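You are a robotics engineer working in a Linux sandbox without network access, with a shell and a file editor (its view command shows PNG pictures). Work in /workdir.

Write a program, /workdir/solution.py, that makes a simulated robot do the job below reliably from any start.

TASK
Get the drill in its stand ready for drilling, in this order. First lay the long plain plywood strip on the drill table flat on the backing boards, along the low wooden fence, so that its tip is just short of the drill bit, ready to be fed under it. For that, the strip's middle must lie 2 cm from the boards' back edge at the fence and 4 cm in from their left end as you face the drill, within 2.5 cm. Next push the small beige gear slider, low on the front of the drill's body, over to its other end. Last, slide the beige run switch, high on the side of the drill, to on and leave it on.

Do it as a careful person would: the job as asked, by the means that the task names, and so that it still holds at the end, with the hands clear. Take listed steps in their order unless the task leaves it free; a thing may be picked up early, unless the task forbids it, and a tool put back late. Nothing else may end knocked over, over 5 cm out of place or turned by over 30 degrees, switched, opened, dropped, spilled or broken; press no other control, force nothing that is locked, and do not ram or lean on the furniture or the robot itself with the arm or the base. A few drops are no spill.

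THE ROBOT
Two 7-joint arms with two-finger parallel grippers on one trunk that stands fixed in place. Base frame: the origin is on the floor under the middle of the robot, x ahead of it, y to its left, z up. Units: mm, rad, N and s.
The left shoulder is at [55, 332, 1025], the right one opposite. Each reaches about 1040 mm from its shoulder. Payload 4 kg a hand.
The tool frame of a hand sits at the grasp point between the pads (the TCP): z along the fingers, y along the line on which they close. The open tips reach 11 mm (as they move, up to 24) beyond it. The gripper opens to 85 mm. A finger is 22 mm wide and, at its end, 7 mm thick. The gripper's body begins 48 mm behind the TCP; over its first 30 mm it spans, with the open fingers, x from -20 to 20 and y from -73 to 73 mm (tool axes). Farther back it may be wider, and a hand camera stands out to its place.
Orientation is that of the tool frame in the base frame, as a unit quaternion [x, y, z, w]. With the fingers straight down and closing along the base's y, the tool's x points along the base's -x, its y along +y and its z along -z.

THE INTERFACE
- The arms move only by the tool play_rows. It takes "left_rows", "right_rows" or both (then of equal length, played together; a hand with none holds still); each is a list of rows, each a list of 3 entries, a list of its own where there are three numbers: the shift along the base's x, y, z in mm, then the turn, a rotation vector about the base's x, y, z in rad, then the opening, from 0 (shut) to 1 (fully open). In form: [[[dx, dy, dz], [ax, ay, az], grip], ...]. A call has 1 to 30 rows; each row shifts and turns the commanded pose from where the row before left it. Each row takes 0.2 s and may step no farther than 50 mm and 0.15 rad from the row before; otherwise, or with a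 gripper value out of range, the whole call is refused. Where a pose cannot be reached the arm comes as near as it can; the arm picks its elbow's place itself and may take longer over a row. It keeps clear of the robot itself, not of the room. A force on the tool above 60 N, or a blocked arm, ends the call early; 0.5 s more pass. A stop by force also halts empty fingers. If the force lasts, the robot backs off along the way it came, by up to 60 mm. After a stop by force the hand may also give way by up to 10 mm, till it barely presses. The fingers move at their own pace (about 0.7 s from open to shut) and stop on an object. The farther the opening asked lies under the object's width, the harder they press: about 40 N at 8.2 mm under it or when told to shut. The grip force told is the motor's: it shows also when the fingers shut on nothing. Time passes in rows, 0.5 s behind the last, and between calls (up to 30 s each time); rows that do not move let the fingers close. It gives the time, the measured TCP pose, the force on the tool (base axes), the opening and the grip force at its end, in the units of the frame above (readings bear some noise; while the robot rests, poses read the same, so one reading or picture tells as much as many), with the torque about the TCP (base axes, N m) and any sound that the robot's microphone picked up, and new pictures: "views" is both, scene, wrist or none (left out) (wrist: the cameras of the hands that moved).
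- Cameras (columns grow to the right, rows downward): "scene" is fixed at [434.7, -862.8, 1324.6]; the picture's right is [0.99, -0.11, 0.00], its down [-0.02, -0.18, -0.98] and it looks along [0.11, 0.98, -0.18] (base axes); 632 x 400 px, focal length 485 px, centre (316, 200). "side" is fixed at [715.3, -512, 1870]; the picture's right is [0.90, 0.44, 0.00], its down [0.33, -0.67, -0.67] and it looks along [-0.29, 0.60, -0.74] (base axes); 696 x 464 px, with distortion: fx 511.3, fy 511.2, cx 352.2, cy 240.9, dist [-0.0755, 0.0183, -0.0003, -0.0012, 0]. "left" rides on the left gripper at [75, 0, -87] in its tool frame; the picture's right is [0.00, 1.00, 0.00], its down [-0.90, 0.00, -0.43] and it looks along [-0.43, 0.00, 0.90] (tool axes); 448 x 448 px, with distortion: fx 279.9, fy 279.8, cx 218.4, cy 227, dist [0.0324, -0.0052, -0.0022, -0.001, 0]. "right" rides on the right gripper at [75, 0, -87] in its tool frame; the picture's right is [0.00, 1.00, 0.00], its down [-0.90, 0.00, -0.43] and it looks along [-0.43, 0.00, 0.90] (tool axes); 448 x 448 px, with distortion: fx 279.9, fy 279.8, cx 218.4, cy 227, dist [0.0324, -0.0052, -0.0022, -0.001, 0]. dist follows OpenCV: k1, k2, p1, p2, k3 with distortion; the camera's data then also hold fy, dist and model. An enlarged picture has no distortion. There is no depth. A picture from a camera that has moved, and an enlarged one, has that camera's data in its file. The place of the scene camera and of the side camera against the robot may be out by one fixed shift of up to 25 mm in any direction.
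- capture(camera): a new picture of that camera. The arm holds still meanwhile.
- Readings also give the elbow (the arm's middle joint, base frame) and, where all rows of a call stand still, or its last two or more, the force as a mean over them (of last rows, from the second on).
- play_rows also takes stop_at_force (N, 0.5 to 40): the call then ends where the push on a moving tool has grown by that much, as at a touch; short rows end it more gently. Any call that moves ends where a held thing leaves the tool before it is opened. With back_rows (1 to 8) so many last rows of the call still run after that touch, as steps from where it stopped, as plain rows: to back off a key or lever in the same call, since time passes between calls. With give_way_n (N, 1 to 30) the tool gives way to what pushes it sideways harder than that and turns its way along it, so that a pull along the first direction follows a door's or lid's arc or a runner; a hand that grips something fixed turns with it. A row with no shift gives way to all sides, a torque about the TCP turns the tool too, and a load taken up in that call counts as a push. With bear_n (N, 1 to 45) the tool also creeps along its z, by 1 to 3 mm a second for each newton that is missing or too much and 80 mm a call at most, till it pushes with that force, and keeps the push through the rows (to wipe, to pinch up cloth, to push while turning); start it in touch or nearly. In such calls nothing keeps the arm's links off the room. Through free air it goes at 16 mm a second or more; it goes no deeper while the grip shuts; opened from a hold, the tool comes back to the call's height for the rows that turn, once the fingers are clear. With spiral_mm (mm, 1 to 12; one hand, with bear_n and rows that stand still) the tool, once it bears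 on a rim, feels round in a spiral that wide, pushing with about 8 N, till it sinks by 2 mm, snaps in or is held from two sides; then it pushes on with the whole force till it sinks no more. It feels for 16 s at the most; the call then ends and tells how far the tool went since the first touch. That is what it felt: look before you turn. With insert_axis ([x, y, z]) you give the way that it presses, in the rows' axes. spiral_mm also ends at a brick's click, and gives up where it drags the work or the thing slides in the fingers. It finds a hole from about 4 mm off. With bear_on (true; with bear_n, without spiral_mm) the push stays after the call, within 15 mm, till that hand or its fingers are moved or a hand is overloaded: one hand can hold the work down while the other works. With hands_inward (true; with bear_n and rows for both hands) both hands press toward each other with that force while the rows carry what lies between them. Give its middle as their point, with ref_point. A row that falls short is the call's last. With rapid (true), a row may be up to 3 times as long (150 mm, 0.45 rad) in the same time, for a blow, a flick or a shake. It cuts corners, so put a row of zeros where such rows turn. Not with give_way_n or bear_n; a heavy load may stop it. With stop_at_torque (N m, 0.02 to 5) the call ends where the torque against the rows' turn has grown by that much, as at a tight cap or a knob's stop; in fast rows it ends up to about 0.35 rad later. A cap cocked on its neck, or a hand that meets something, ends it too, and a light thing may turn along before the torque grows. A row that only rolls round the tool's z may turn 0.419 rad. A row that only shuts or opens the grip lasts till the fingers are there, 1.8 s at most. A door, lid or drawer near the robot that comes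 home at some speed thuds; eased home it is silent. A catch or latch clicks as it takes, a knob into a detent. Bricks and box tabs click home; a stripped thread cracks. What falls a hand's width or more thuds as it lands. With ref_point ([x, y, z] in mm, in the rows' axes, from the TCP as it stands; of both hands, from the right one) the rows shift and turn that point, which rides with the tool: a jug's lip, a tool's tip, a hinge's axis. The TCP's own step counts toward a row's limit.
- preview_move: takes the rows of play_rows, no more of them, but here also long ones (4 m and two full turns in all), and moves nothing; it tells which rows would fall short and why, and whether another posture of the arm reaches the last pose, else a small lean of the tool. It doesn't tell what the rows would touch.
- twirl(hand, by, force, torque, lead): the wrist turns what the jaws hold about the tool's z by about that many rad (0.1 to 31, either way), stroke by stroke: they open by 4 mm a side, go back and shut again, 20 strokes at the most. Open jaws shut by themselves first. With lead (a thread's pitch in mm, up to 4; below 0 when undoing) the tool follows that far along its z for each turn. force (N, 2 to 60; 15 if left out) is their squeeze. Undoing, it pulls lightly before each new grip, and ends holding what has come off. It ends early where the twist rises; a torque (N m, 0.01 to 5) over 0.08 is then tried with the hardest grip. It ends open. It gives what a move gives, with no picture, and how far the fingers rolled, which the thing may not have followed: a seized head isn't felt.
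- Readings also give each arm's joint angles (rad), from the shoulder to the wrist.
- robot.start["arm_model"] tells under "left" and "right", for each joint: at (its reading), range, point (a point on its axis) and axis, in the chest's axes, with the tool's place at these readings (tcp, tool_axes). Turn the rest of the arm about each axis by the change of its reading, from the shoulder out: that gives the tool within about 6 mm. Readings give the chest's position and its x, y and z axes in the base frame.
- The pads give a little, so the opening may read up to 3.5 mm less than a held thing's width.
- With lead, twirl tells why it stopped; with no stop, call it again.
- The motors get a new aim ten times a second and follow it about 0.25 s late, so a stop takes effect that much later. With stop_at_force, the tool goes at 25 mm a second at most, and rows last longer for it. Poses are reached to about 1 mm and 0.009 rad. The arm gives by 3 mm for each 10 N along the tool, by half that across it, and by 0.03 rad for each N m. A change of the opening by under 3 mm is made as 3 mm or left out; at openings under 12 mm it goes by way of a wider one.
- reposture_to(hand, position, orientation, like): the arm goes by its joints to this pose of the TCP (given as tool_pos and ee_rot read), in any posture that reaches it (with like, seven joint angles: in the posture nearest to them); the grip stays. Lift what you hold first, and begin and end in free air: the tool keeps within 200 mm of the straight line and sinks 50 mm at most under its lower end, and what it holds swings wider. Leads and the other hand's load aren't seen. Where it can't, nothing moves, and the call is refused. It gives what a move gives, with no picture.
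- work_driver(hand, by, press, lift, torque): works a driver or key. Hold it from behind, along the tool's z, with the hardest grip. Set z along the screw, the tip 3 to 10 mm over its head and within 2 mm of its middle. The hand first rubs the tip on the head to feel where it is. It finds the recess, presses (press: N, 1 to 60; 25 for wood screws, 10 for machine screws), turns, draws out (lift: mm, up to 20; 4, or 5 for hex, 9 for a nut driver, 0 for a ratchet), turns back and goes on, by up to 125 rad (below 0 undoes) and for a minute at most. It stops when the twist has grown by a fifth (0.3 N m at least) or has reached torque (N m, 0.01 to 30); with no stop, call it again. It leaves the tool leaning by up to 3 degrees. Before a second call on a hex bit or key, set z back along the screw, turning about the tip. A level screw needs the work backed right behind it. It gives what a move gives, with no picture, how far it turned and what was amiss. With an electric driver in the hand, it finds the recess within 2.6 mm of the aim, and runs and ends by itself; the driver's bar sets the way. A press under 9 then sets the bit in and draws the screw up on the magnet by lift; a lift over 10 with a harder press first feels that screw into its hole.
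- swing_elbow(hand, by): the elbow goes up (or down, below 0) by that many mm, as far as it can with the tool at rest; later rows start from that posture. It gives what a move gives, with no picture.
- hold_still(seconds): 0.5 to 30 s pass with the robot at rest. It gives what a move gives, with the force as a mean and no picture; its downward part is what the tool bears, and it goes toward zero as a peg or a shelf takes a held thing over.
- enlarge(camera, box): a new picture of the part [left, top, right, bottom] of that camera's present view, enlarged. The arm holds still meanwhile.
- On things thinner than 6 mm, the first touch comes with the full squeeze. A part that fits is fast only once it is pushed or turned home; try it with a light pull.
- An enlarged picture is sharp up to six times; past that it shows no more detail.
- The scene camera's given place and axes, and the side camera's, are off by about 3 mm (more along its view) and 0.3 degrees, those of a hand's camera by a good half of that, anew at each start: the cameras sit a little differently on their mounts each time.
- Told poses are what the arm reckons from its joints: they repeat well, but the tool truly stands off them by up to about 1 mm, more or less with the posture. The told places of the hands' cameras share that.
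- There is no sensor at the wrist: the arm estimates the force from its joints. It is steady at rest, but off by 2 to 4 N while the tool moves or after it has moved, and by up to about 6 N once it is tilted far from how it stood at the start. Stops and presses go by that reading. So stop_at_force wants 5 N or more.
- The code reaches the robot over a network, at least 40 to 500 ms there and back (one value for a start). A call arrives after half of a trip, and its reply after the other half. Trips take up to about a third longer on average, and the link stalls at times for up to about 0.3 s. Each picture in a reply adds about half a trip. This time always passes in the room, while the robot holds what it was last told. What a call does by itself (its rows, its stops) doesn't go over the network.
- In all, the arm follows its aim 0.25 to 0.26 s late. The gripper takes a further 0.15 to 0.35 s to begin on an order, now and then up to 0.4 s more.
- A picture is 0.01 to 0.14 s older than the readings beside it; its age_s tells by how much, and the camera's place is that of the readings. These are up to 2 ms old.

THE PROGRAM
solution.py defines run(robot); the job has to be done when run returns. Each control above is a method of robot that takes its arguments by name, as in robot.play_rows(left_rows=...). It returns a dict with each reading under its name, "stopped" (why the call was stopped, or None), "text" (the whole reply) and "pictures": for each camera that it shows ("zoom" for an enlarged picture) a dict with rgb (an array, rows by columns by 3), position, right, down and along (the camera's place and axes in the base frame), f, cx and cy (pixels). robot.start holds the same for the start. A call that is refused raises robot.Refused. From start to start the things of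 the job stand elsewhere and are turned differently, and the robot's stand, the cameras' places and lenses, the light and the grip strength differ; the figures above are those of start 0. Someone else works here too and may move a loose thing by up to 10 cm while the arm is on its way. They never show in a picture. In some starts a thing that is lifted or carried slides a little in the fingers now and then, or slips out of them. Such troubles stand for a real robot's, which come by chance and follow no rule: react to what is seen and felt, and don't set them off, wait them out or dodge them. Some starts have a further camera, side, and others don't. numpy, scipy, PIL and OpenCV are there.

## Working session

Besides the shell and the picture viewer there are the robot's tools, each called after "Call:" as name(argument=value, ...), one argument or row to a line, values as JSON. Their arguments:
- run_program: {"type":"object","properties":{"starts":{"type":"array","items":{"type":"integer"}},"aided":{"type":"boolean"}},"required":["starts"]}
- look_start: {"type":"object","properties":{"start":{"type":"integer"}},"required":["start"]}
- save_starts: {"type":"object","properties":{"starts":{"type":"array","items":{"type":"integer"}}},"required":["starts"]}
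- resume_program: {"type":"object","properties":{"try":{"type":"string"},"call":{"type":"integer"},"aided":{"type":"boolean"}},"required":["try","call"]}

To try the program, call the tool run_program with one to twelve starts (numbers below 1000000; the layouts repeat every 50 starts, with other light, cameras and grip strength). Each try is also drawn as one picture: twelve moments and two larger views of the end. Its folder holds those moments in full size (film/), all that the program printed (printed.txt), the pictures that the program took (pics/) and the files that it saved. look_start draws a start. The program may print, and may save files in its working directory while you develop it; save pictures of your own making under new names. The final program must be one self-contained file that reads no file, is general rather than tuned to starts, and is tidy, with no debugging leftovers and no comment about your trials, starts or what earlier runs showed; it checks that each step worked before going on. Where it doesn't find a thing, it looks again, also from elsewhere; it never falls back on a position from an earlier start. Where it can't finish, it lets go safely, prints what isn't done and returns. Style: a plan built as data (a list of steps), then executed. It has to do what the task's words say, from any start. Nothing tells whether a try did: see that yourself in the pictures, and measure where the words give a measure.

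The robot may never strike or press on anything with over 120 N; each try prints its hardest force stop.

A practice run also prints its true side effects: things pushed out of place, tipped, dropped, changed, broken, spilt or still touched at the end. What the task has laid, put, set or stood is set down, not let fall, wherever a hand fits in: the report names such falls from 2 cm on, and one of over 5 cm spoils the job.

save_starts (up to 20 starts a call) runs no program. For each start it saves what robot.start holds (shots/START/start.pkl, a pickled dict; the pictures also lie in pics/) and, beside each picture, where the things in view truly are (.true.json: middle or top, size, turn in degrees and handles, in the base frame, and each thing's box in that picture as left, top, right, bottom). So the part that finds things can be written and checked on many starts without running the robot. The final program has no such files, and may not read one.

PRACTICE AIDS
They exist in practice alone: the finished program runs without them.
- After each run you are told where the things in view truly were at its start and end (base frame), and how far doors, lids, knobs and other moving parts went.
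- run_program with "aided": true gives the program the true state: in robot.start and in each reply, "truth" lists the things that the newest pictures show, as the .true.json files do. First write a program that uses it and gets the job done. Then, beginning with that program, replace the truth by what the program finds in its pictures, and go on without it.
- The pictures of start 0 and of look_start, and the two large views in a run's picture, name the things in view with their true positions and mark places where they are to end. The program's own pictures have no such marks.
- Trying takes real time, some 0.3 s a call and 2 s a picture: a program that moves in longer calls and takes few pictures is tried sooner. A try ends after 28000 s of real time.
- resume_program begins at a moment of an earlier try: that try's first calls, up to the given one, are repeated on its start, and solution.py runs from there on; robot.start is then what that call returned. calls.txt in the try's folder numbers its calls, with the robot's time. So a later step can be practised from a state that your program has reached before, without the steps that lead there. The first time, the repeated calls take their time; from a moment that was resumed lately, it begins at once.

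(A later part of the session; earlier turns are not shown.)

```bash
cd /workdir && cat solution.py
```

```text
"""Gets the drill ready: lays the strip along the fence, shifts the gear slider, slides the run switch to on.

The left hand does the work and its camera the looking. The drill station is found first. All later places are in
its frame (mm): the origin lies on the floor under the bit, x runs to the right along the fence, y to the back, z up.
"""
import itertools
from dataclasses import dataclass
from operator import itemgetter

import cv2
import numpy as np
from scipy.spatial.transform import Rotation

HAND = "left"
RIGHT, BACK, UP = np.eye(3)
score_of = itemgetter(0)


class Unfinished(Exception):
    """A step of the plan cannot be brought to its end."""


# Geometry

def unit(vector):
    return np.asarray(vector, float) / np.linalg.norm(vector)


def turned(yaw):
    cos, sin = np.cos(yaw), np.sin(yaw)
    return np.array([[cos, -sin, 0], [sin, cos, 0], [0, 0, 1]])


def turn_between(axes, goal):
    return Rotation.from_matrix(goal @ axes.T).as_rotvec()


def tool_axes(fingers, camera_side):
    """The tool's axes, as columns, with the fingers along one direction and the camera toward another."""
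    z = unit(fingers)
    x = unit(camera_side - z * (camera_side @ z))
    return np.c_[x, np.cross(z, x), z]


def lattice(xs, ys, zs):
    return np.array(list(itertools.product(xs, ys, zs)), float)


def plane(origin, first, firsts, second, seconds):
    return origin + firsts[:, None, None] * first + seconds[None, :, None] * second


@dataclass(frozen=True)
class Placement:
    """A frame that is shifted, and turned about the vertical."""
    x: float = 0.0
    y: float = 0.0
    yaw: float = 0.0
    z: float = 0.0

    @property
    def origin(self):
        return np.array([self.x, self.y, self.z])

    @property
    def axes(self):
        return turned(self.yaw)

    def outer(self, points):
        return np.asarray(points, float) @ self.axes.T + self.origin

    def inner(self, points):
        return (np.asarray(points, float) - self.origin) @ self.axes


# The build of the station, the strip and the knobs

TABLE_TOP, BOARD_TOP, FENCE_TOP = 825.0, 843.0, 893.0
BOARDS_LEFT, BOARDS_BACK, FENCE_LEFT = -317.8, 21.3, -268.0

# One end, other end, height. The brighter side lies to the left of the way from the one end to the other.
STATION_EDGES = [
    ((-277.7, -205.3), (222.3, -205.3), TABLE_TOP),                  # table: front
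    ((222.3, -205.3), (222.3, -50), TABLE_TOP),                      # table: right
    ((-277.7, -120), (-277.7, -205.3), TABLE_TOP),                   # table: left, before the boards
    ((-277.7, 190), (-277.7, 60), TABLE_TOP),                        # table: left, behind the fence
    ((-127.5, -125), (-127.5, -205), TABLE_TOP),                     # left track: ruler
    ((-115.3, -205), (-115.3, -125), TABLE_TOP),                     # left track: slot
    ((-98.3, -125), (-98.3, -205), TABLE_TOP),
    ((124.5, -205), (124.5, -125), TABLE_TOP),                       # right track: slot
    ((141.0, -125), (141.0, -205), TABLE_TOP),
    ((BOARDS_LEFT, BOARDS_BACK), (BOARDS_LEFT, -115.7), BOARD_TOP),  # boards: left
    ((-150, BOARDS_BACK), (BOARDS_LEFT, BOARDS_BACK), BOARD_TOP),    # boards: back
]

STRIP_LENGTH, STRIP_WIDTH, STRIP_TOP = 533.0, 38.0, BOARD_TOP + 15
STRIP_GOAL = Placement(BOARDS_LEFT + 40, BOARDS_BACK - 20)
STRIP_AIM = Placement(STRIP_GOAL.x - 2, STRIP_GOAL.y - 4.5)  # a hair off the bit and the fence
GRIP_HEIGHT, LIFT = BOARD_TOP + 25, 11.0
FINGERS_DOWN = tool_axes(-UP, -RIGHT)

# Middle and reach of the areas in which the strip's middle is sought: on the boards, and on the table before them.
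STRIP_AREAS = [(Placement(-170, -40), (200, 100)), (Placement(-100, -170, z=TABLE_TOP - BOARD_TOP), (200, 50))]

# Pairs of places from which the hand's camera overlooks the table; later pairs serve for a second look.
OUTLOOKS = np.array([
    [(-430, -20, 1090), (-420, -140, 1090)],
    [(-470, 10, 1160), (-450, -170, 1160)],
    [(-330, -10, 1080), (-330, -160, 1080)],
], float)

DRILL_FRONT = unit([0.437, -0.899, 0])
DRILL_LEFT = np.cross(DRILL_FRONT, UP)


@dataclass(frozen=True)
class Knob:
    """A beige knob that slides on the drill's body, and how the shut fingers stand to push it."""
    home: np.ndarray       # middle of its face at the first end
    outward: np.ndarray
    way: np.ndarray        # from the first end to the second
    travel: float
    size: tuple            # along the way, across it
    either_end: bool       # whether it goes to whichever end it is not at, or always to the second
    axes: np.ndarray       # of the tool
    edge: np.ndarray       # middle of the fingertips' upper edge, in the tool frame


GEAR_SLIDER = Knob(
    home=45.5 * DRILL_FRONT + 1092 * UP, outward=DRILL_FRONT, way=UP, travel=22, size=(16, 28), either_end=True,
    axes=tool_axes(-DRILL_FRONT - 0.3 * DRILL_LEFT - 0.09 * UP, UP), edge=np.array([11.0, 0, 24]))
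RUN_SWITCH = Knob(
    home=41 * DRILL_LEFT - 8 * DRILL_FRONT + 1237 * UP, outward=DRILL_LEFT, way=-DRILL_FRONT, travel=16,
    size=(8.5, 16.5), either_end=False,
    axes=tool_axes(-DRILL_LEFT - 0.5 * UP, -UP), edge=np.array([-11.0, 0, 24]))
SHUT_TIPS = lattice((-11, 11), (-7, 7), (24,))


# Seeing

def gripper_parts(width):
    """Groups of points in the tool frame whose convex hulls cover the gripper at this opening."""
    half, tip = width / 2, 26 - 13 * (width / 85) ** 2
    parts = [lattice((-20, 40), (-35, 35), (-75, -65))]
    for side in (-1, 1):
        pad = lattice((-13, 13), (side * (half - 2), side * (half + 10)), (tip - 42, tip))
        knuckle = lattice((-16, 16), (side * (half + 2), side * (half + 24)), (tip - 38,))
        links = lattice((-20, 20), (side * max(half - 22, 0), side * 75), (-62,))
        parts += [np.vstack([pad, knuckle]), np.vstack([links, knuckle])]
    return parts


class View:
    """A hand camera's picture, with the gripper blanked out, that can be read at points of some frame."""

    def __init__(self, reading, frame=Placement(), hand=HAND):
        picture = reading["pictures"][hand]
        self.position = frame.inner(picture["position"])
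        self.axes = np.array([picture[key] for key in ("right", "down", "along")]) @ frame.axes
        self.focal = np.array([picture["f"], picture.get("fy", picture["f"])])
        self.centre = np.array([picture["cx"], picture["cy"]])
        self.dist = picture.get("dist", np.zeros(5))
        self.image = np.log(np.asarray(picture["rgb"], np.float32) + 10)
        tool = Rotation.from_quat(reading[hand + "_ee_rot"])
        blank = np.zeros(self.image.shape[:2], np.uint8)
        for part in gripper_parts(reading[hand + "_gripper_width"]):
            pixels = self.pixels(frame.inner(tool.apply(part) + reading[hand + "_tool_pos"]))
            cv2.fillConvexPoly(blank, cv2.convexHull(pixels.astype(np.int32)), 1)
        self.image[blank > 0] = np.nan

    def pixels(self, points):
        local = (points - self.position) @ self.axes.T
        x, y = np.moveaxis(np.clip(local[..., :2] / np.maximum(local[..., 2:], 1e-3), -2, 2), -1, 0)
        k1, k2, p1, p2, k3 = self.dist
        r = x * x + y * y
        gain = 1 + r * (k1 + r * (k2 + r * k3))
        bent = [x * gain + 2 * p1 * x * y + p2 * (r + 2 * x * x), y * gain + p1 * (r + 2 * y * y) + 2 * p2 * x * y]
        return (np.stack(bent, -1) * self.focal + self.centre).astype(np.float32)

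    def colours(self, points):
        """Logarithmic colours at a two-dimensional array of points; NaN where they are out of sight."""
        return cv2.remap(self.image, self.pixels(points), None, cv2.INTER_LINEAR, borderValue=(np.nan,) * 3)


def box_mean(field, rows, columns):
    return cv2.blur(np.nan_to_num(field), (int(columns) | 1, int(rows) | 1), borderType=cv2.BORDER_CONSTANT)


def difference(field, shift, axis):
    return np.roll(field, -shift, axis) - np.roll(field, shift, axis)


def station_points(spacing):
    """Evenly spaced points on the station's edges, each with the way to its brighter side and its edge's number."""
    points, normals, numbers = [], [], []
    for number, (one, other, z) in enumerate(STATION_EDGES):
        start, span = np.array([*one, z]), np.array([*np.subtract(other, one), 0])
        count = round(np.linalg.norm(span) / spacing)
        points += [start + span * (i + 0.5) / count for i in range(count)]
        normals += [np.cross(UP, unit(span))] * count
        numbers += [number] * count
    return np.array(points), np.array(normals), np.array(numbers)


def guess_station(view, reach=560, cell=4.0, count=6):
    """The placements, of any turn, at which the station's edges agree best with a picture."""
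    points, normals, _ = station_points(12)
    middle = points.mean(0) * [1, 1, 0]
    points = points - middle
    ahead = view.position + view.axes[2] * min((view.position[2] - TABLE_TOP) / max(-view.axes[2, 2], 0.1), 700)
    rim, size = int(np.linalg.norm(points[:, :2], axis=1).max() / cell) + 1, int(2 * reach / cell)
    steps = (np.arange(size + 2 * rim) - rim) * cell - reach
    slopes = {}
    for z in set(points[:, 2]):
        grey = view.colours(plane(np.array([*ahead[:2], z]), RIGHT, steps, BACK, steps)).mean(-1)
        slope = np.nan_to_num(np.stack(np.gradient(cv2.GaussianBlur(grey, (3, 3), 0)), -1))
        slopes[z] = cv2.GaussianBlur(slope / (np.linalg.norm(slope, axis=-1, keepdims=True) + 0.04), (3, 3), 0)
    found = []
    for yaw in np.radians(np.arange(-180, 180, 2)):
        axes, total, rises = turned(yaw), np.zeros((size, size), np.float32), {}
        for point, normal in zip(points @ axes.T, (normals @ axes.T).astype(np.float32)):
            kind, slope = (point[2], *normal), slopes[point[2]]
            if kind not in rises:
                rises[kind] = slope[..., 0] * normal[0] + slope[..., 1] * normal[1]
            i, j = np.rint(point[:2] / cell).astype(int) + rim
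            total += rises[kind][i:i + size, j:j + size]
        best = np.array(np.unravel_index(total.argmax(), total.shape))
        found.append((total.max(), Placement(*(ahead[:2] + steps[best + rim] - (axes @ middle)[:2]), yaw)))
    scores = np.array([score for score, _ in found])
    peaks = np.flatnonzero(scores >= np.maximum(np.roll(scores, 1), np.roll(scores, -1)))
    return [found[i][1] for i in peaks[np.argsort(-scores[peaks])][:count]]


def edge_offsets(view, points, normals, reach):
    """How far along each normal the picture steps most from dark to bright, and by what share (NaN if unseen)."""
    across = np.arange(-reach - 1.5, reach + 1.75, 0.5)
    lines = points[:, None] + across[None, :, None] * normals[:, None]
    along = np.cross(normals, UP)[:, None]
    grey = np.mean([np.exp(view.colours(lines + shift * along)).mean(-1) for shift in (-2, 0, 2)], 0)
    rise = (grey[:, 6:] - grey[:, :-6]) / grey.max(1, keepdims=True)
    strength, rise = rise.max(1), np.nan_to_num(rise)
    near = np.abs(np.arange(rise.shape[1]) - rise.argmax(1)[:, None]) <= 5
    weight = near * np.maximum(rise - 0.6 * rise.max(1, keepdims=True), 0) + 1e-9
    return weight @ across[3:-3] / weight.sum(1), strength


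def fit_station(views, station):
    """Snaps the station's edges onto pictures. Gives how many edges show less how many fail to, and the placement."""
    model, model_normals, numbers = station_points(6)
    for reach in (9, 6, 5):
        points, normals = station.outer(model), model_normals @ station.axes.T
        offsets, strengths = np.concatenate([edge_offsets(view, points, normals, reach) for view in views], 1)
        moves = np.tile(np.c_[normals[:, :2], np.cross(points - station.origin, normals)[:, 2] / 200], (len(views), 1))
        trust, change = np.clip(np.nan_to_num(strengths) / 0.12 - 0.2, 0, 1), np.zeros(3)
        for scale in (reach, reach / 2, reach / 4, 1.0):
            weighted = moves.T * trust / (1 + ((offsets - moves @ change) / scale) ** 2)
            change = np.linalg.solve(weighted @ moves + 0.1 * np.eye(3), weighted @ offsets)
        station = Placement(station.x + change[0], station.y + change[1], station.yaw + change[2] / 200)
    numbers = np.tile(numbers, len(views))
    seen = np.bincount(numbers, np.isfinite(strengths))
    matched = np.bincount(numbers, (np.abs(offsets - moves @ change) < 3) & (np.nan_to_num(strengths) > 0.04))
    return np.sum((2 * matched - seen) / np.maximum(seen, 6)), station


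def strip_evidence(colours, cell):
    """For a strip with its middle at each cell: how strongly its front, back and left edges show, how strongly
    edges along it and across it show on its top, and what share of it is in sight."""
    length, width = STRIP_LENGTH / cell[0], STRIP_WIDTH / cell[1]
    across = difference(cv2.GaussianBlur(colours, (1, int(20 / cell[0]) | 1), 0), max(1, round(1.2 / cell[1])), 1)
    along = difference(cv2.GaussianBlur(colours, (int(10 / cell[1]) | 1, 1), 0), max(1, round(1.5 / cell[0])), 0)
    side, cross = np.linalg.norm(across, axis=-1), np.linalg.norm(along, axis=-1)
    sides = box_mean(side / (side + 0.12), length, 1)
    ends = box_mean(along.mean(-1) / (cross + 0.3), 1, 0.8 * width)
    return np.stack([
        np.roll(sides, round(width / 2), 1),
        np.roll(sides, -round(width / 2), 1),
        np.roll(ends, round(length / 2), 0),
        box_mean(sides, 1, 0.75 * width),
        box_mean(np.clip(cross - 0.06, 0, 1), length - 14 / cell[0], 0.75 * width),
        box_mean(np.isfinite(side).astype(np.float32), length, width),
    ])


def match_strip(views, guess, reach, turns, cell):
    """The best match about a guess: its score, the strip's placement, how clearly its sides and left end show."""
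    inner = np.rint(np.divide(reach, cell)).astype(int)
    rim = np.ceil((np.array([STRIP_LENGTH, STRIP_WIDTH]) / 2 + 10) / cell).astype(int)
    alongs, acrosses = (np.arange(-count, count + 1) * step for count, step in zip(inner + rim, cell))
    matches = []
    for yaw in guess.yaw + np.radians(turns):
        axes = turned(yaw)
        grid = plane(guess.origin + STRIP_TOP * UP, axes[:, 0], alongs, axes[:, 1], acrosses)
        evidence = np.mean([strip_evidence(view.colours(grid), cell) for view in views], 0)
        front, back, end, grain, crossed, seen = evidence[:, rim[0]:-rim[0], rim[1]:-rim[1]]
        score = (front + back - grain) / 2 + end / 4 - 4 * crossed
        sides = (np.minimum(front, back) - grain) / np.maximum(seen, 0.1)
        best = np.unravel_index(score.argmax(), score.shape)
        strip = Placement(*grid[best[0] + rim[0], best[1] + rim[1], :2], yaw, guess.z)
        matches.append((score[best], strip, sides[best], end[best]))
    return max(matches, key=score_of)


def find_strip(views):
    """Searches for the strip all over the boards, and on the table before them."""
    matches = []
    for middle, reach in STRIP_AREAS:
        _, rough, _, _ = match_strip(views, middle, reach, np.arange(-45, 46), (4.0, 2.0))
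        matches.append(match_strip(views, rough, (8, 5), np.linspace(-1.4, 1.4, 15), (1.0, 0.5)))
    _, strip, sides, end = max(matches, key=score_of)
< truncated lines 310-366 >
....append(turn @ spindle)
            turn = turn @ joint_turn
            shift = pivots[-1] - turn @ pivot
        return turn @ self.tcp + shift, turn @ self.tool, np.array(pivots), np.array(spindles)

    def solve(self, position, axes, joints):
        """Joints near the given ones that reach a pose, or None."""
        for _ in range(50):
            tcp, tool, pivots, spindles = self.forward(joints)
            error = np.r_[(position - tcp) / 300, turn_between(tool, axes)]
            if np.linalg.norm(error) < 2e-3:
                return joints
            jacobian = np.vstack([np.cross(spindles, tcp - pivots).T / 300, spindles.T])
            change = jacobian.T @ np.linalg.solve(jacobian @ jacobian.T + 1e-3 * np.eye(6), error)
            joints = joints + change * min(1, 0.4 / np.abs(change).max())
            joints = np.clip((joints + np.pi) % (2 * np.pi) - np.pi, *self.limits)
        return None

    def clearance(self, joints):
        """How far the arm and the hand keep from the station and from the robot's mast."""
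        tcp, tool, pivots, _ = self.forward(joints)
        links = np.vstack([np.linspace(pivots[3], pivots[5], 5), np.linspace(pivots[5], tcp - 60 * tool[:, 2], 4)])
        to_mast = np.linalg.norm((links - self.mast)[:, :2], axis=1).min()
        return min(room_to_station(links) - 60, room_to_station(self.HAND_POINTS @ tool.T + tcp) - 25, to_mast - 110)

    def stages(self, now, goal):
        """Postures on the way from one to another, with the TCP on the straight line."""
        line, blends = np.linspace(self.forward(now)[0], self.forward(goal)[0], 4), np.linspace(now, goal, 4)
        return [self.solve(tcp, self.forward(joints)[1], joints) for tcp, joints in zip(line, blends)]

    def routes(self, now, positions, axes):
        """Safe ways to a posture at the first position that has room to go on to the others, best first."""
        rated = []
        for seed in np.clip(now + np.random.default_rng(0).normal(0, 1, (100, 7)), *self.limits):
            goal = self.solve(positions[0], axes, seed)
            if goal is None or any(np.abs(goal - route[-1]).max() < 0.1 for _, route in rated):
                continue
            route, work = self.stages(now, goal), [goal] + [self.solve(spot, axes, goal) for spot in positions[1:]]
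            if any(joints is None for joints in route + work):
                continue
            route, work = np.array(route), np.array(work)
            margin = min((work - self.limits[0]).min(), (self.limits[1] - work).min(), np.abs(work[:, 5]).min())
            elbow = min(self.forward(joints)[2][3, 2] for joints in work) - self.pivots[1, 2]
            clearance = min(map(self.clearance, np.vstack(np.linspace(route[:-1], route[1:], 7))))
            if elbow > 50 and clearance > 25:
                comfort = 2 * min(margin, 0.5) + min(clearance, 60) / 60 + min(elbow, 250) / 500
                rated.append((comfort - np.linalg.norm(np.diff(route, axis=0), axis=1).sum() / 10, route[1:]))
        return [route for _, route in sorted(rated, key=score_of, reverse=True)]


class Hand:
    """The working hand, moved in the station frame (the base frame until the station is found)."""

    def __init__(self, robot):
        self.robot = robot
        self.reading = robot.start
        self.station = Placement()
        self.opening = 85.0
        self.loaded = False

    @property
    def position(self):
        return self.station.inner(self.reading[HAND + "_tool_pos"])

    @property
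    def axes(self):
        return self.station.axes.T @ Rotation.from_quat(self.reading[HAND + "_ee_rot"]).as_matrix()

    @property
    def holds_strip(self):
        return self.loaded and abs(self.reading[HAND + "_gripper_width"] - STRIP_WIDTH) < 5

    def play(self, count=1, shift=(0, 0, 0), turn=(0, 0, 0), **options):
        row = [[float(x) for x in shift], [float(x) for x in turn], self.opening / 85]
        self.reading = self.robot.play_rows(**{HAND + "_rows": [row] * count}, **options)

    def move(self, position, axes=None, step=35.0, guard=None):
        """Goes straight to a pose; with a guard, only until it pushes that hard. Tells whether it got there."""
        shift = self.station.axes @ (position - self.position)
        turn = self.station.axes @ turn_between(self.axes, self.axes if axes is None else axes)
        count = int(np.ceil(max(np.linalg.norm(shift) / step, np.linalg.norm(turn) / min(step / 200, 0.12), 1)))
        options = {"stop_at_force": guard} if guard else {}
        for done in range(0, count, 30):
            self.play(min(count - done, 30), shift / count, turn / count, **options)
            if self.reading["stopped"]:
                return False
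        return np.linalg.norm(position - self.position) < 8

    def travel(self, position, axes=None, step=35.0):
        """A move through free air, which has to arrive."""
        if not self.move(position, axes, step):
            raise Unfinished(self.reading["stopped"] or "a place is out of the arm's reach")

    def reposture(self, linkage, joints):
        """Goes to a posture by the joints. Tells whether the robot found a way there."""
        position, axes, _, _ = linkage.forward(joints)
        try:
            self.reading = self.robot.reposture_to(
                hand=HAND, position=self.station.outer(position).tolist(), like=joints.tolist(),
                orientation=Rotation.from_matrix(self.station.axes @ axes).as_quat().tolist())
        except self.robot.Refused:
            return False
        if self.reading["stopped"]:
            raise Unfinished(self.reading["stopped"])
        return True

    def swing(self, positions, axes):
        """Takes a new posture at the first position, one that suits all of them."""
        linkage, refused = Linkage(self.robot.start, self.station), []
        for _ in range(8):
            routes = linkage.routes(np.array(self.reading[HAND + "_joint angles"]), positions, axes)
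            routes = [route for route in routes if all(np.abs(route[-1] - goal).max() > 0.3 for goal in refused)]
            if not routes:
                break
            if all(self.reposture(linkage, joints) for joints in routes[0]):
                return
            refused.append(routes[0][-1])
        raise Unfinished("the arm has no safe posture for it")

    def set_opening(self, opening):
        self.opening = opening
        self.play()

    def look(self):
        self.play(views="wrist")
        return self.reading


# The steps

def searching_views(hand):
    """The hands' pictures at the start, then more from higher up with the hand turned this way and that."""
    yield [View(hand.reading, hand=side) for side in ("left", "right")]
    above, axes = hand.position + 120 * UP, hand.axes
    for yaw in np.radians([0, 45, 90, -45, -90]):
        hand.move(above, turned(yaw) @ axes)
        yield [View(hand.look())]


def locate_station(hand):
    """Finds the station and brings the hand over its table, in a posture that reaches down to the boards."""
    for views in searching_views(hand):
        fits = [fit_station(views, guess) for view in views for guess in guess_station(view)]
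        agreement, station = max(fits, key=score_of)
        if agreement > 4:
            hand.station = station
            over_boards = [(-170, -100, GRIP_HEIGHT), (BOARDS_LEFT + 18, 0, GRIP_HEIGHT)]
            hand.swing([*OUTLOOKS[0][::-1], *over_boards], FINGERS_DOWN)
            return
    raise Unfinished("the drill table is nowhere to be seen")


def park_idle_arm(hand):
    """Swings the right arm outward about its shoulder, since the left wrist needs its place before the drill."""
    shoulder = np.add(hand.robot.start["arm_model"]["right"]["point"][0], hand.reading["chest position"])
    pivot = shoulder - hand.reading["right_tool_pos"]
    hand.reading = hand.robot.play_rows(right_rows=[[[0, 0, 0], [0, 0, -0.1], 1]] * 9, ref_point=pivot.tolist())
    if hand.reading["stopped"]:
        raise Unfinished(hand.reading["stopped"])


def survey(hand):
    """Looks down on the table from two sides, corrects the station's placement and gives the strip's."""
    hand.opening = 85.0
    for outlooks in OUTLOOKS:
        readings = []
        for outlook in outlooks:
            hand.travel(outlook, FINGERS_DOWN)
            readings.append(hand.look())
        agreement, station = fit_station([View(reading) for reading in readings], hand.station)
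        if agreement > 2.5:
            hand.station = station
            strip = find_strip([View(reading, station) for reading in readings])
            if strip:
                return strip
    raise Unfinished("the strip is not to be seen on the drill table")


def strip_in_place(strip, tolerance, degrees):
    return np.linalg.norm(strip.origin - STRIP_GOAL.origin) < tolerance and abs(strip.yaw) < np.radians(degrees)


def choose_grip(strip):
    """The grip nearest to the strip's middle, in its own frame, that keeps the hand off the fence and the drill."""
    footprint = lattice((-20, 20), np.linspace(-60, 60, 13), (0,))
    for along in range(-25, -240, -5):
        grip = np.array([along, 0, GRIP_HEIGHT])
        x, y, _ = strip.outer(footprint + grip).T
        if x.max() < -105 and np.all((x < FENCE_LEFT - 10) | (y < BOARDS_BACK - 6)):
            return grip
    raise Unfinished("there is no room to grip the strip")


def take_strip(hand, strip, grip):
    """Grips the strip, unless it is no longer where it was seen."""
    spot, axes = strip.outer(grip), strip.axes @ FINGERS_DOWN
    hand.opening = STRIP_WIDTH + 26
    hand.travel(spot + 90 * UP, axes)
    for height in (25, 0):
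        if not hand.move(spot + height * UP, axes, step=5, guard=8):
            return False
        if not strip_still_at(View(hand.look(), hand.station), strip):
            return False
    hand.set_opening(STRIP_WIDTH - 13)
    hand.loaded = True
    return hand.holds_strip


def carry_strip(hand, strip, grip):
    """Carries the strip low over the boards, its tip round the bit. Ends early at a touch or a slip."""
    short = STRIP_AIM.x - 10
    route = [
        (Placement(strip.x, strip.y, strip.yaw), LIFT),
        (Placement(strip.x, strip.y, min(strip.yaw, 0)), LIFT),
        (Placement(short, np.clip(strip.y, -45, STRIP_AIM.y)), LIFT),
        (Placement(short, STRIP_AIM.y), LIFT),
        (STRIP_AIM, 4),
    ]
    for placement, height in route:
        spot = placement.outer(grip) + height * UP
        way = spot - hand.position
        arrived = hand.move(spot, placement.axes @ FINGERS_DOWN, step=5, guard=8)
        if not hand.holds_strip:
            return
        if not arrived:
            hand.move(hand.position - 4 * unit(way), step=2)
            return


def let_go(hand):
    """Sets down the strip if it is in the fingers, opens them and draws the hand back along them."""
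    if hand.holds_strip:
        hand.move(np.array([*hand.position[:2], GRIP_HEIGHT - 1]), step=1.5, guard=6)
    if hand.loaded:
        hand.set_opening(STRIP_WIDTH + 16)
        hand.loaded = False
    hand.move(hand.position - 80 * hand.axes[:, 2], step=15)


def lay_strip(hand):
    """Takes the strip and lays it down, again after a slip, till the pictures show it in its place."""
    strip = survey(hand)
    for attempt in range(8):
        if strip_in_place(strip, *((11, 1.5) if attempt < 3 else (18, 3))):
            return
        grip = choose_grip(strip)
        if take_strip(hand, strip, grip):
            carry_strip(hand, strip, grip)
        let_go(hand)
        strip = survey(hand)
    if not strip_in_place(strip, 22, 5):
        raise Unfinished("the strip does not come to lie along the fence")


def stand_off(knob):
    """Where the TCP stands for a look at the knob."""
    return knob.home + knob.way * knob.travel / 2 - 165 * knob.axes[:, 2]


def sight_knob(hand, knob):
    for aside in ((0, 0, 0), (0, 25, 30), (-20, -25, 30)):
        hand.travel(stand_off(knob) + knob.axes @ aside, knob.axes)
        face = find_knob(View(hand.look(), hand.station), knob)
        if face is not None:
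            return face
    raise Unfinished("the knob is not to be seen")


def push_knob(hand, knob, face, way, distance, dip):
    """Feels for the knob's face with the fingertips, dips them in behind the knob and pushes it to its stop."""
    out, gap = knob.outward, 6
    tips = (SHUT_TIPS - knob.edge) @ knob.axes.T
    over = face + 3 * UP - knob.axes @ knob.edge - out * (tips @ out).min()
    hand.travel(over + 30 * out, knob.axes, step=20)
    hand.move(over + 10 * out, knob.axes, step=4, guard=8)
    if not hand.move(over - 15 * out, knob.axes, step=1.2, guard=6):
        over += out * ((hand.position - over) @ out)
        behind = over - way * (gap + knob.size[0] / 2 + (tips @ way).max() + 3 * UP @ way)
        hand.move(over + 5 * out, knob.axes, step=4)
        hand.move(behind + 5 * out, knob.axes, step=5, guard=8)
        if not hand.move(behind - dip * out, knob.axes, step=1.5, guard=6):
            dip = (behind - hand.position) @ out - 1.5
            hand.move(behind - dip * out, knob.axes)
        hand.move(behind - dip * out + (gap + distance + 4) * way, knob.axes, step=1.5, guard=12)
        hand.move(hand.position - 8 * way + 2 * out, step=4)
    hand.move(hand.position + 30 * out, step=10)


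def slide_knob(hand, knob):
    """Pushes the knob, again with the fingertips deeper if need be, till a picture shows it at its other end."""
    ends = [knob.home + knob.way * along - knob.axes @ knob.edge for along in (-25, knob.travel)]
    hand.swing([stand_off(knob) - 40 * knob.axes[:, 2], *ends], knob.axes)
    hand.set_opening(0.0)
    first = face = sight_knob(hand, knob)
    at_second_end = (first - knob.home) @ knob.way > knob.travel / 2
    if at_second_end and not knob.either_end:
        return
    way = -knob.way if at_second_end else knob.way
    for dip in (6, 7.5, 10, 10):
        push_knob(hand, knob, face, way, knob.travel - (face - first) @ way, dip)
        face = sight_knob(hand, knob)
        if (face - first) @ way > knob.travel - 2.5:
            return
    raise Unfinished("the knob does not reach its end")


PLAN = [
    ("find the drill station", locate_station, ()),
    ("lay the strip along the fence", lay_strip, ()),
    ("swing the idle arm aside", park_idle_arm, ()),
    ("push the gear slider to its other end", slide_knob, (GEAR_SLIDER,)),
    ("slide the run switch to on", slide_knob, (RUN_SWITCH,)),
]


def run(robot):
    hand = Hand(robot)
    for number, (_, step, arguments) in enumerate(PLAN):
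        try:
            step(hand, *arguments)
        except (Unfinished, robot.Refused) as trouble:
            let_go(hand)
            print(f"Not done ({trouble}): " + "; ".join(name for name, _, _ in PLAN[number:]) + ".")
            return
    print("Done: the strip lies along the fence, the gear slider is at its other end and the drill is on.")
```

```bash
cd /workdir && ls runs/021_start1003/pics runs/021_start1529/pics | grep -v json; sed -n 1,62p runs/021_start1529/calls.txt | paste - - - -; echo; sed -n 1,30p runs/021_start1101/calls.txt | paste - - - -; for d in runs/021_start*; do echo $d $(wc -l < $d/calls.txt); done
```

```text
runs/021_start1003/pics:
000_left.png
000_right.png
000_scene.png
000_side.png
006_left.png
009_left.png
013_left.png
016_left.png
027_left.png
029_left.png
034_left.png
036_left.png
051_left.png
053_left.png
063_left.png
076_left.png
084_left.png
097_left.png

runs/021_start1529/pics:
000_left.png
000_right.png
000_scene.png
000_side.png
008_left.png
010_left.png
015_left.png
017_left.png
028_left.png
030_left.png
034_left.png
037_left.png
049_left.png
051_left.png
056_left.png
058_left.png
072_left.png
074_left.png
083_left.png
097_left.png
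104_left.png
117_left.png
1 6.7 s reposture_to	2 11.7 s reposture_to	3 17.4 s reposture_to	4 19.2 s play_rows
5 20.2 s play_rows	6 22.1 s play_rows	7 23.1 s play_rows	8 27.5 s play_rows
9 30.9 s play_rows	10 31.9 s play_rows	11 34.2 s play_rows	12 35.2 s play_rows
13 37.2 s play_rows	14 38.6 s play_rows	15 39.6 s play_rows	16 43.7 s play_rows
17 45.5 s play_rows	18 47.5 s play_rows	19 49.8 s play_rows	20 50.8 s play_rows
21 52.6 s play_rows	22 53.6 s play_rows	23 58.5 s play_rows	24 62.1 s play_rows
25 63.8 s play_rows	26 66.0 s play_rows	27 67.1 s play_rows	28 69.3 s play_rows
29 70.7 s play_rows	30 71.7 s play_rows	31 76.1 s play_rows	32 79.4 s play_rows
33 81.0 s play_rows	34 83.1 s play_rows	35 84.9 s play_rows	36 85.9 s play_rows
37 87.7 s play_rows	38 88.7 s play_rows	39 92.8 s play_rows	40 96.2 s play_rows
41 97.2 s play_rows	42 99.6 s play_rows	43 100.6 s play_rows	44 102.6 s play_rows
45 104.3 s play_rows	46 105.3 s play_rows	47 106.3 s play_rows	48 107.3 s play_rows
49 108.7 s play_rows	50 110.4 s play_rows	51 112.0 s play_rows	52 114.0 s play_rows
53 116.0 s play_rows	54 117.0 s play_rows	55 118.8 s play_rows	56 119.8 s play_rows
57 124.3 s play_rows	58 127.3 s reposture_to	59 129.5 s reposture_to	60 131.6 s reposture_to
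61 133.6 s play_rows	62 134.8 s play_rows		

1 3.3 s reposture_to	2 4.7 s reposture_to	3 6.1 s reposture_to	4 7.5 s play_rows
5 8.2 s play_rows	6 9.7 s play_rows	7 10.5 s play_rows	8 15.3 s play_rows
9 19.4 s play_rows	10 20.2 s play_rows	11 22.2 s play_rows	12 23.0 s play_rows
13 24.7 s play_rows	14 25.9 s play_rows	15 26.7 s play_rows	16 33.2 s play_rows
17 34.0 s play_rows	18 36.4 s play_rows	19 37.6 s play_rows	20 39.0 s play_rows
21 40.2 s play_rows	22 42.0 s play_rows	23 43.9 s play_rows	24 44.7 s play_rows
25 46.1 s play_rows	26 46.9 s play_rows	27 51.1 s play_rows	28 54.3 s reposture_to
29 56.4 s reposture_to	30 58.5 s reposture_to		
runs/021_start1003 75
runs/021_start1101 61
runs/021_start1212 61
runs/021_start1318 61
runs/021_start1422 61
runs/021_start1529 91
runs/021_start1631 61
runs/021_start1732 61
runs/021_start1837 61
runs/021_start1914 61
```

View /workdir/runs/021_start1003/film.png

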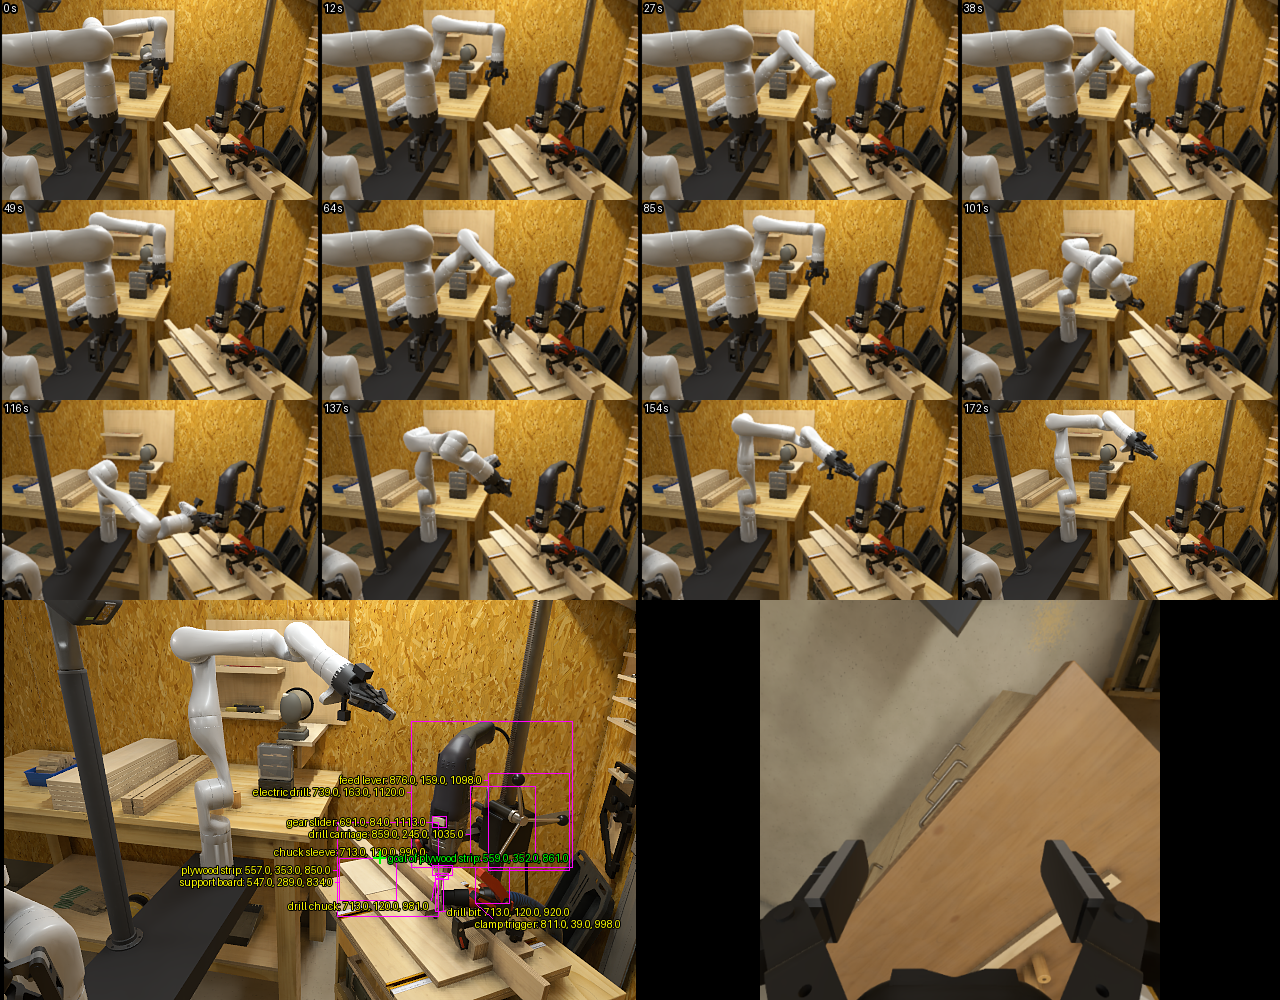

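View /workdir/runs/021_start1529/film.png

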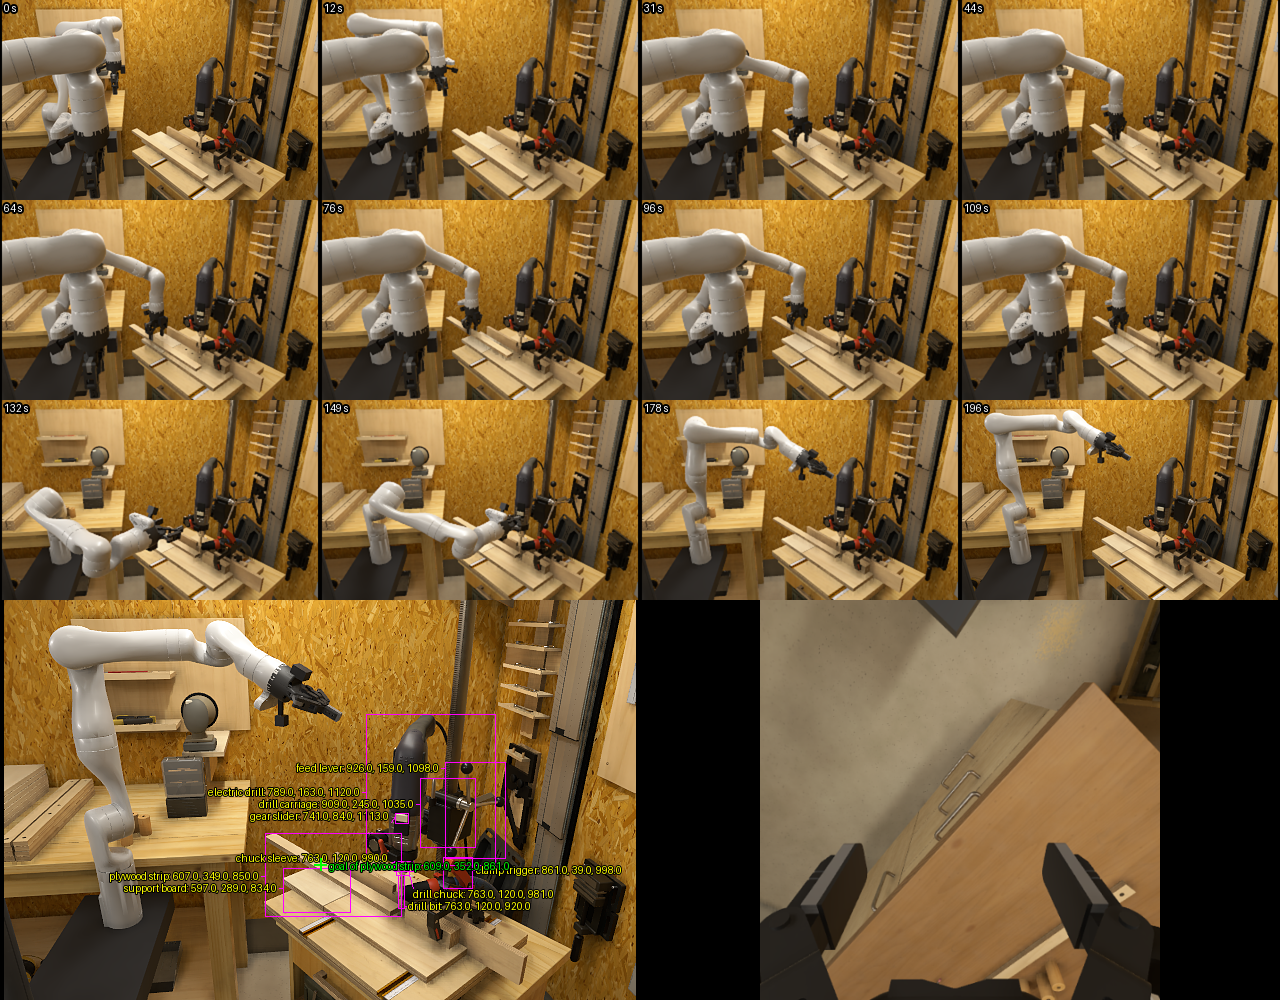

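```bash
cd /workdir && python3 - <<'E'
from PIL import Image, ImageDraw
rows=[("1003",["006","016","027","036","051"]),("1529",["008","028","049","058","072"])]
W=380
im=Image.new("RGB",(W*5,W*2))
for r,(s,ps) in enumerate(rows):
    for c,p in enumerate(ps):
        a=Image.open(f"runs/021_start{s}/pics/{p}_left.png").convert("RGB").resize((W,W))
        ImageDraw.Draw(a).text((4,4),f"{s} {p}",fill=(255,0,0))
        im.paste(a,(c*W,r*W))
im.save("dev/regrips.png")
E
cat runs/021_start1003/pics/027_left.json; ls runs/021_start1003/film runs/021_start1529/film
```

```text
{"position": [417.9, 536.7, 1177.0], "right": [0.836, 0.5487, -0.0043], "down": [0.4961, -0.7525, 0.4333], "along": [0.2346, -0.3644, -0.9013], "f": 279.9, "cx": 218.4, "cy": 227.0, "fy": 279.8, "dist": [0.0324, -0.0052, -0.0022, -0.001, 0], "model": "radial", "age_s": 0.039}runs/021_start1003/film:
00_0s.png
01_12s.png
02_27s.png
03_38s.png
04_49s.png
05_64s.png
06_85s.png
07_101s.png
08_116s.png
09_137s.png
10_154s.png
11_172s.png

runs/021_start1529/film:
00_0s.png
01_12s.png
02_31s.png
03_44s.png
04_64s.png
05_76s.png
06_96s.png
07_109s.png
08_132s.png
09_149s.png
10_178s.png
11_196s.png
```

View /workdir/dev/regrips.png

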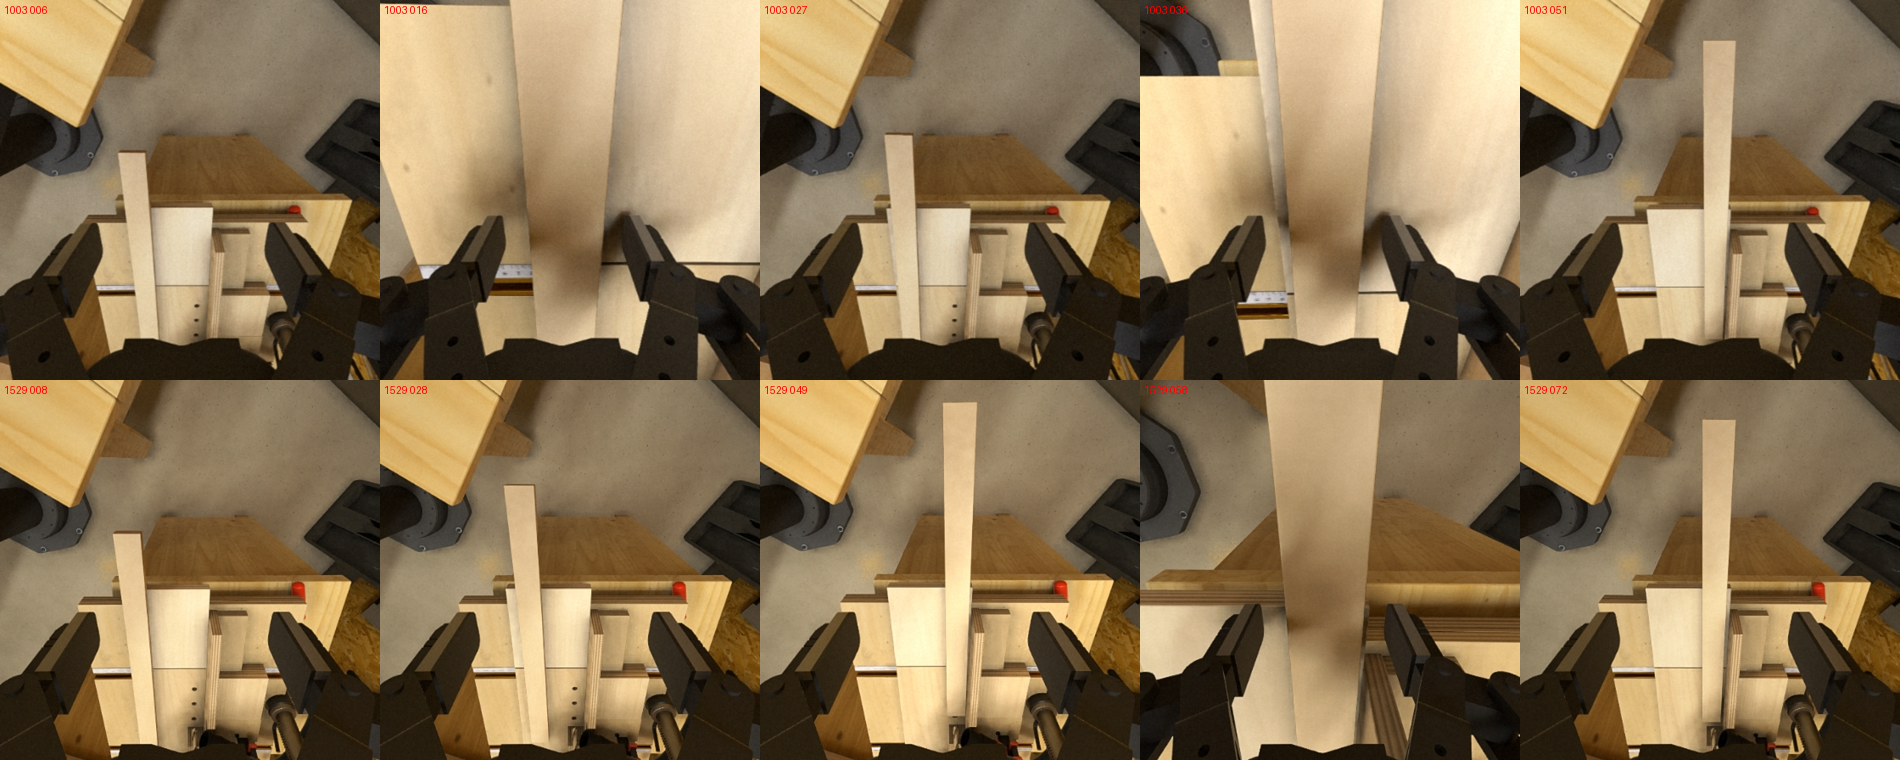

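```bash
cd /workdir && for d in runs/*; do printf "%s | %s | " "$d" "$(wc -l < $d/calls.txt 2>/dev/null)"; (grep -h -E "^(Done|Not done)|Not done|Traceback" $d/printed.txt 2>/dev/null | tail -1 | cut -c1-170); echo; done | grep -v '^$'; cmp solution.py runs/021_start1003/solution.py && echo same_as_tested
```

```text
runs/003_start0 | 10 | 
runs/004_start0 | 21 | 
runs/005_start0 | 38 | 
runs/006_start1 | 17 | 
runs/006_start11 | 17 | 
runs/006_start12 | 17 | 
runs/006_start13 | 17 | 
runs/006_start2 | 17 | 
runs/006_start3 | 17 | 
runs/006_start4 | 17 | 
runs/006_start5 | 17 | 
runs/006_start6 | 17 | 
runs/006_start7 | 17 | 
runs/006_start8 | 17 | 
runs/006_start9 | 17 | 
runs/007_start12 | 3 | Traceback (most recent call last):
runs/007_start13 | 3 | Traceback (most recent call last):
runs/007_start15 | 3 | Traceback (most recent call last):
runs/007_start2 | 3 | Traceback (most recent call last):
runs/007_start21 | 3 | Traceback (most recent call last):
runs/007_start7 | 3 | Traceback (most recent call last):
runs/008_start7 | 75 | 
runs/009_start12 | 75 | 
runs/009_start13 | 75 | 
runs/009_start2 | 75 | 
runs/009_start21 | 75 | 
runs/010_start40 | 110 | Not done (the strip does not come to lie along the fence): lay the strip along the fence; push the gear slider to its other end; slide the run switch to on.
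runs/011_start41 | 25 | Not done (the arm has no safe posture for it): push the gear slider to its other end; slide the run switch to on.
runs/012_start41 | 25 | Not done (the arm has no safe posture for it): push the gear slider to its other end; slide the run switch to on.
runs/013_start41 | 30 | Not done (the arm has no safe posture for it): push the gear slider to its other end; slide the run switch to on.
runs/014_start41 | 61 | Done: the strip lies along the fence, the gear slider is at its other end and the drill is on.
runs/015_start42 | 61 | Done: the strip lies along the fence, the gear slider is at its other end and the drill is on.
runs/015_start43 | 61 | Done: the strip lies along the fence, the gear slider is at its other end and the drill is on.
runs/015_start44 | 63 | Done: the strip lies along the fence, the gear slider is at its other end and the drill is on.
runs/015_start45 | 61 | Done: the strip lies along the fence, the gear slider is at its other end and the drill is on.
runs/015_start46 | 61 | Done: the strip lies along the fence, the gear slider is at its other end and the drill is on.
runs/015_start47 | 61 | Done: the strip lies along the fence, the gear slider is at its other end and the drill is on.
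runs/016_start12 | 61 | Done: the strip lies along the fence, the gear slider is at its other end and the drill is on.
runs/016_start13 | 62 | Not done (the knob does not reach its end): push the gear slider to its other end; slide the run switch to on.
runs/016_start2 | 75 | Done: the strip lies along the fence, the gear slider is at its other end and the drill is on.
runs/016_start20 | 62 | Done: the strip lies along the fence, the gear slider is at its other end and the drill is on.
runs/016_start35 | 64 | Done: the strip lies along the fence, the gear slider is at its other end and the drill is on.
runs/016_start5 | 61 | Done: the strip lies along the fence, the gear slider is at its other end and the drill is on.
runs/017_start0 | 28 | Not done (the arm has no safe posture for it): push the gear slider to its other end; slide the run switch to on.
runs/017_start13 | 61 | Done: the strip lies along the fence, the gear slider is at its other end and the drill is on.
runs/017_start48 | 61 | Done: the strip lies along the fence, the gear slider is at its other end and the drill is on.
runs/017_start49 | 61 | Done: the strip lies along the fence, the gear slider is at its other end and the drill is on.
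runs/017_start53 | 29 | Not done (the arm has no safe posture for it): push the gear slider to its other end; slide the run switch to on.
runs/017_start54 | 29 | Not done (the arm has no safe posture for it): push the gear slider to its other end; slide the run switch to on.
runs/017_start7 | 61 | Done: the strip lies along the fence, the gear slider is at its other end and the drill is on.
runs/017_start9 | 61 | Done: the strip lies along the fence, the gear slider is at its other end and the drill is on.
runs/018_start0 | 60 | Done: the strip lies along the fence, the gear slider is at its other end and the drill is on.
runs/018_start53 | 61 | Done: the strip lies along the fence, the gear slider is at its other end and the drill is on.
runs/018_start54 | 61 | Done: the strip lies along the fence, the gear slider is at its other end and the drill is on.
runs/019_start1 | 262 | Done: the strip lies along the fence, the gear slider is at its other end and the drill is on.
runs/019_start8 | 276 | Done: the strip lies along the fence, the gear slider is at its other end and the drill is on.
runs/020_start26 | 78 | Done: the strip lies along the fence, the gear slider is at its other end and the drill is on.
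runs/020_start6 | 78 | Done: the strip lies along the fence, the gear slider is at its other end and the drill is on.
runs/021_start1003 | 75 | Done: the strip lies along the fence, the gear slider is at its other end and the drill is on.
runs/021_start1101 | 61 | Done: the strip lies along the fence, the gear slider is at its other end and the drill is on.
runs/021_start1212 | 61 | Done: the strip lies along the fence, the gear slider is at its other end and the drill is on.
runs/021_start1318 | 61 | Done: the strip lies along the fence, the gear slider is at its other end and the drill is on.
runs/021_start1422 | 61 | Done: the strip lies along the fence, the gear slider is at its other end and the drill is on.
runs/021_start1529 | 91 | Done: the strip lies along the fence, the gear slider is at its other end and the drill is on.
runs/021_start1631 | 61 | Done: the strip lies along the fence, the gear slider is at its other end and the drill is on.
runs/021_start1732 | 61 | Done: the strip lies along the fence, the gear slider is at its other end and the drill is on.
runs/021_start1837 | 61 | Done: the strip lies along the fence, the gear slider is at its other end and the drill is on.
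runs/021_start1914 | 61 | Done: the strip lies along the fence, the gear slider is at its other end and the drill is on.
same_as_tested
```

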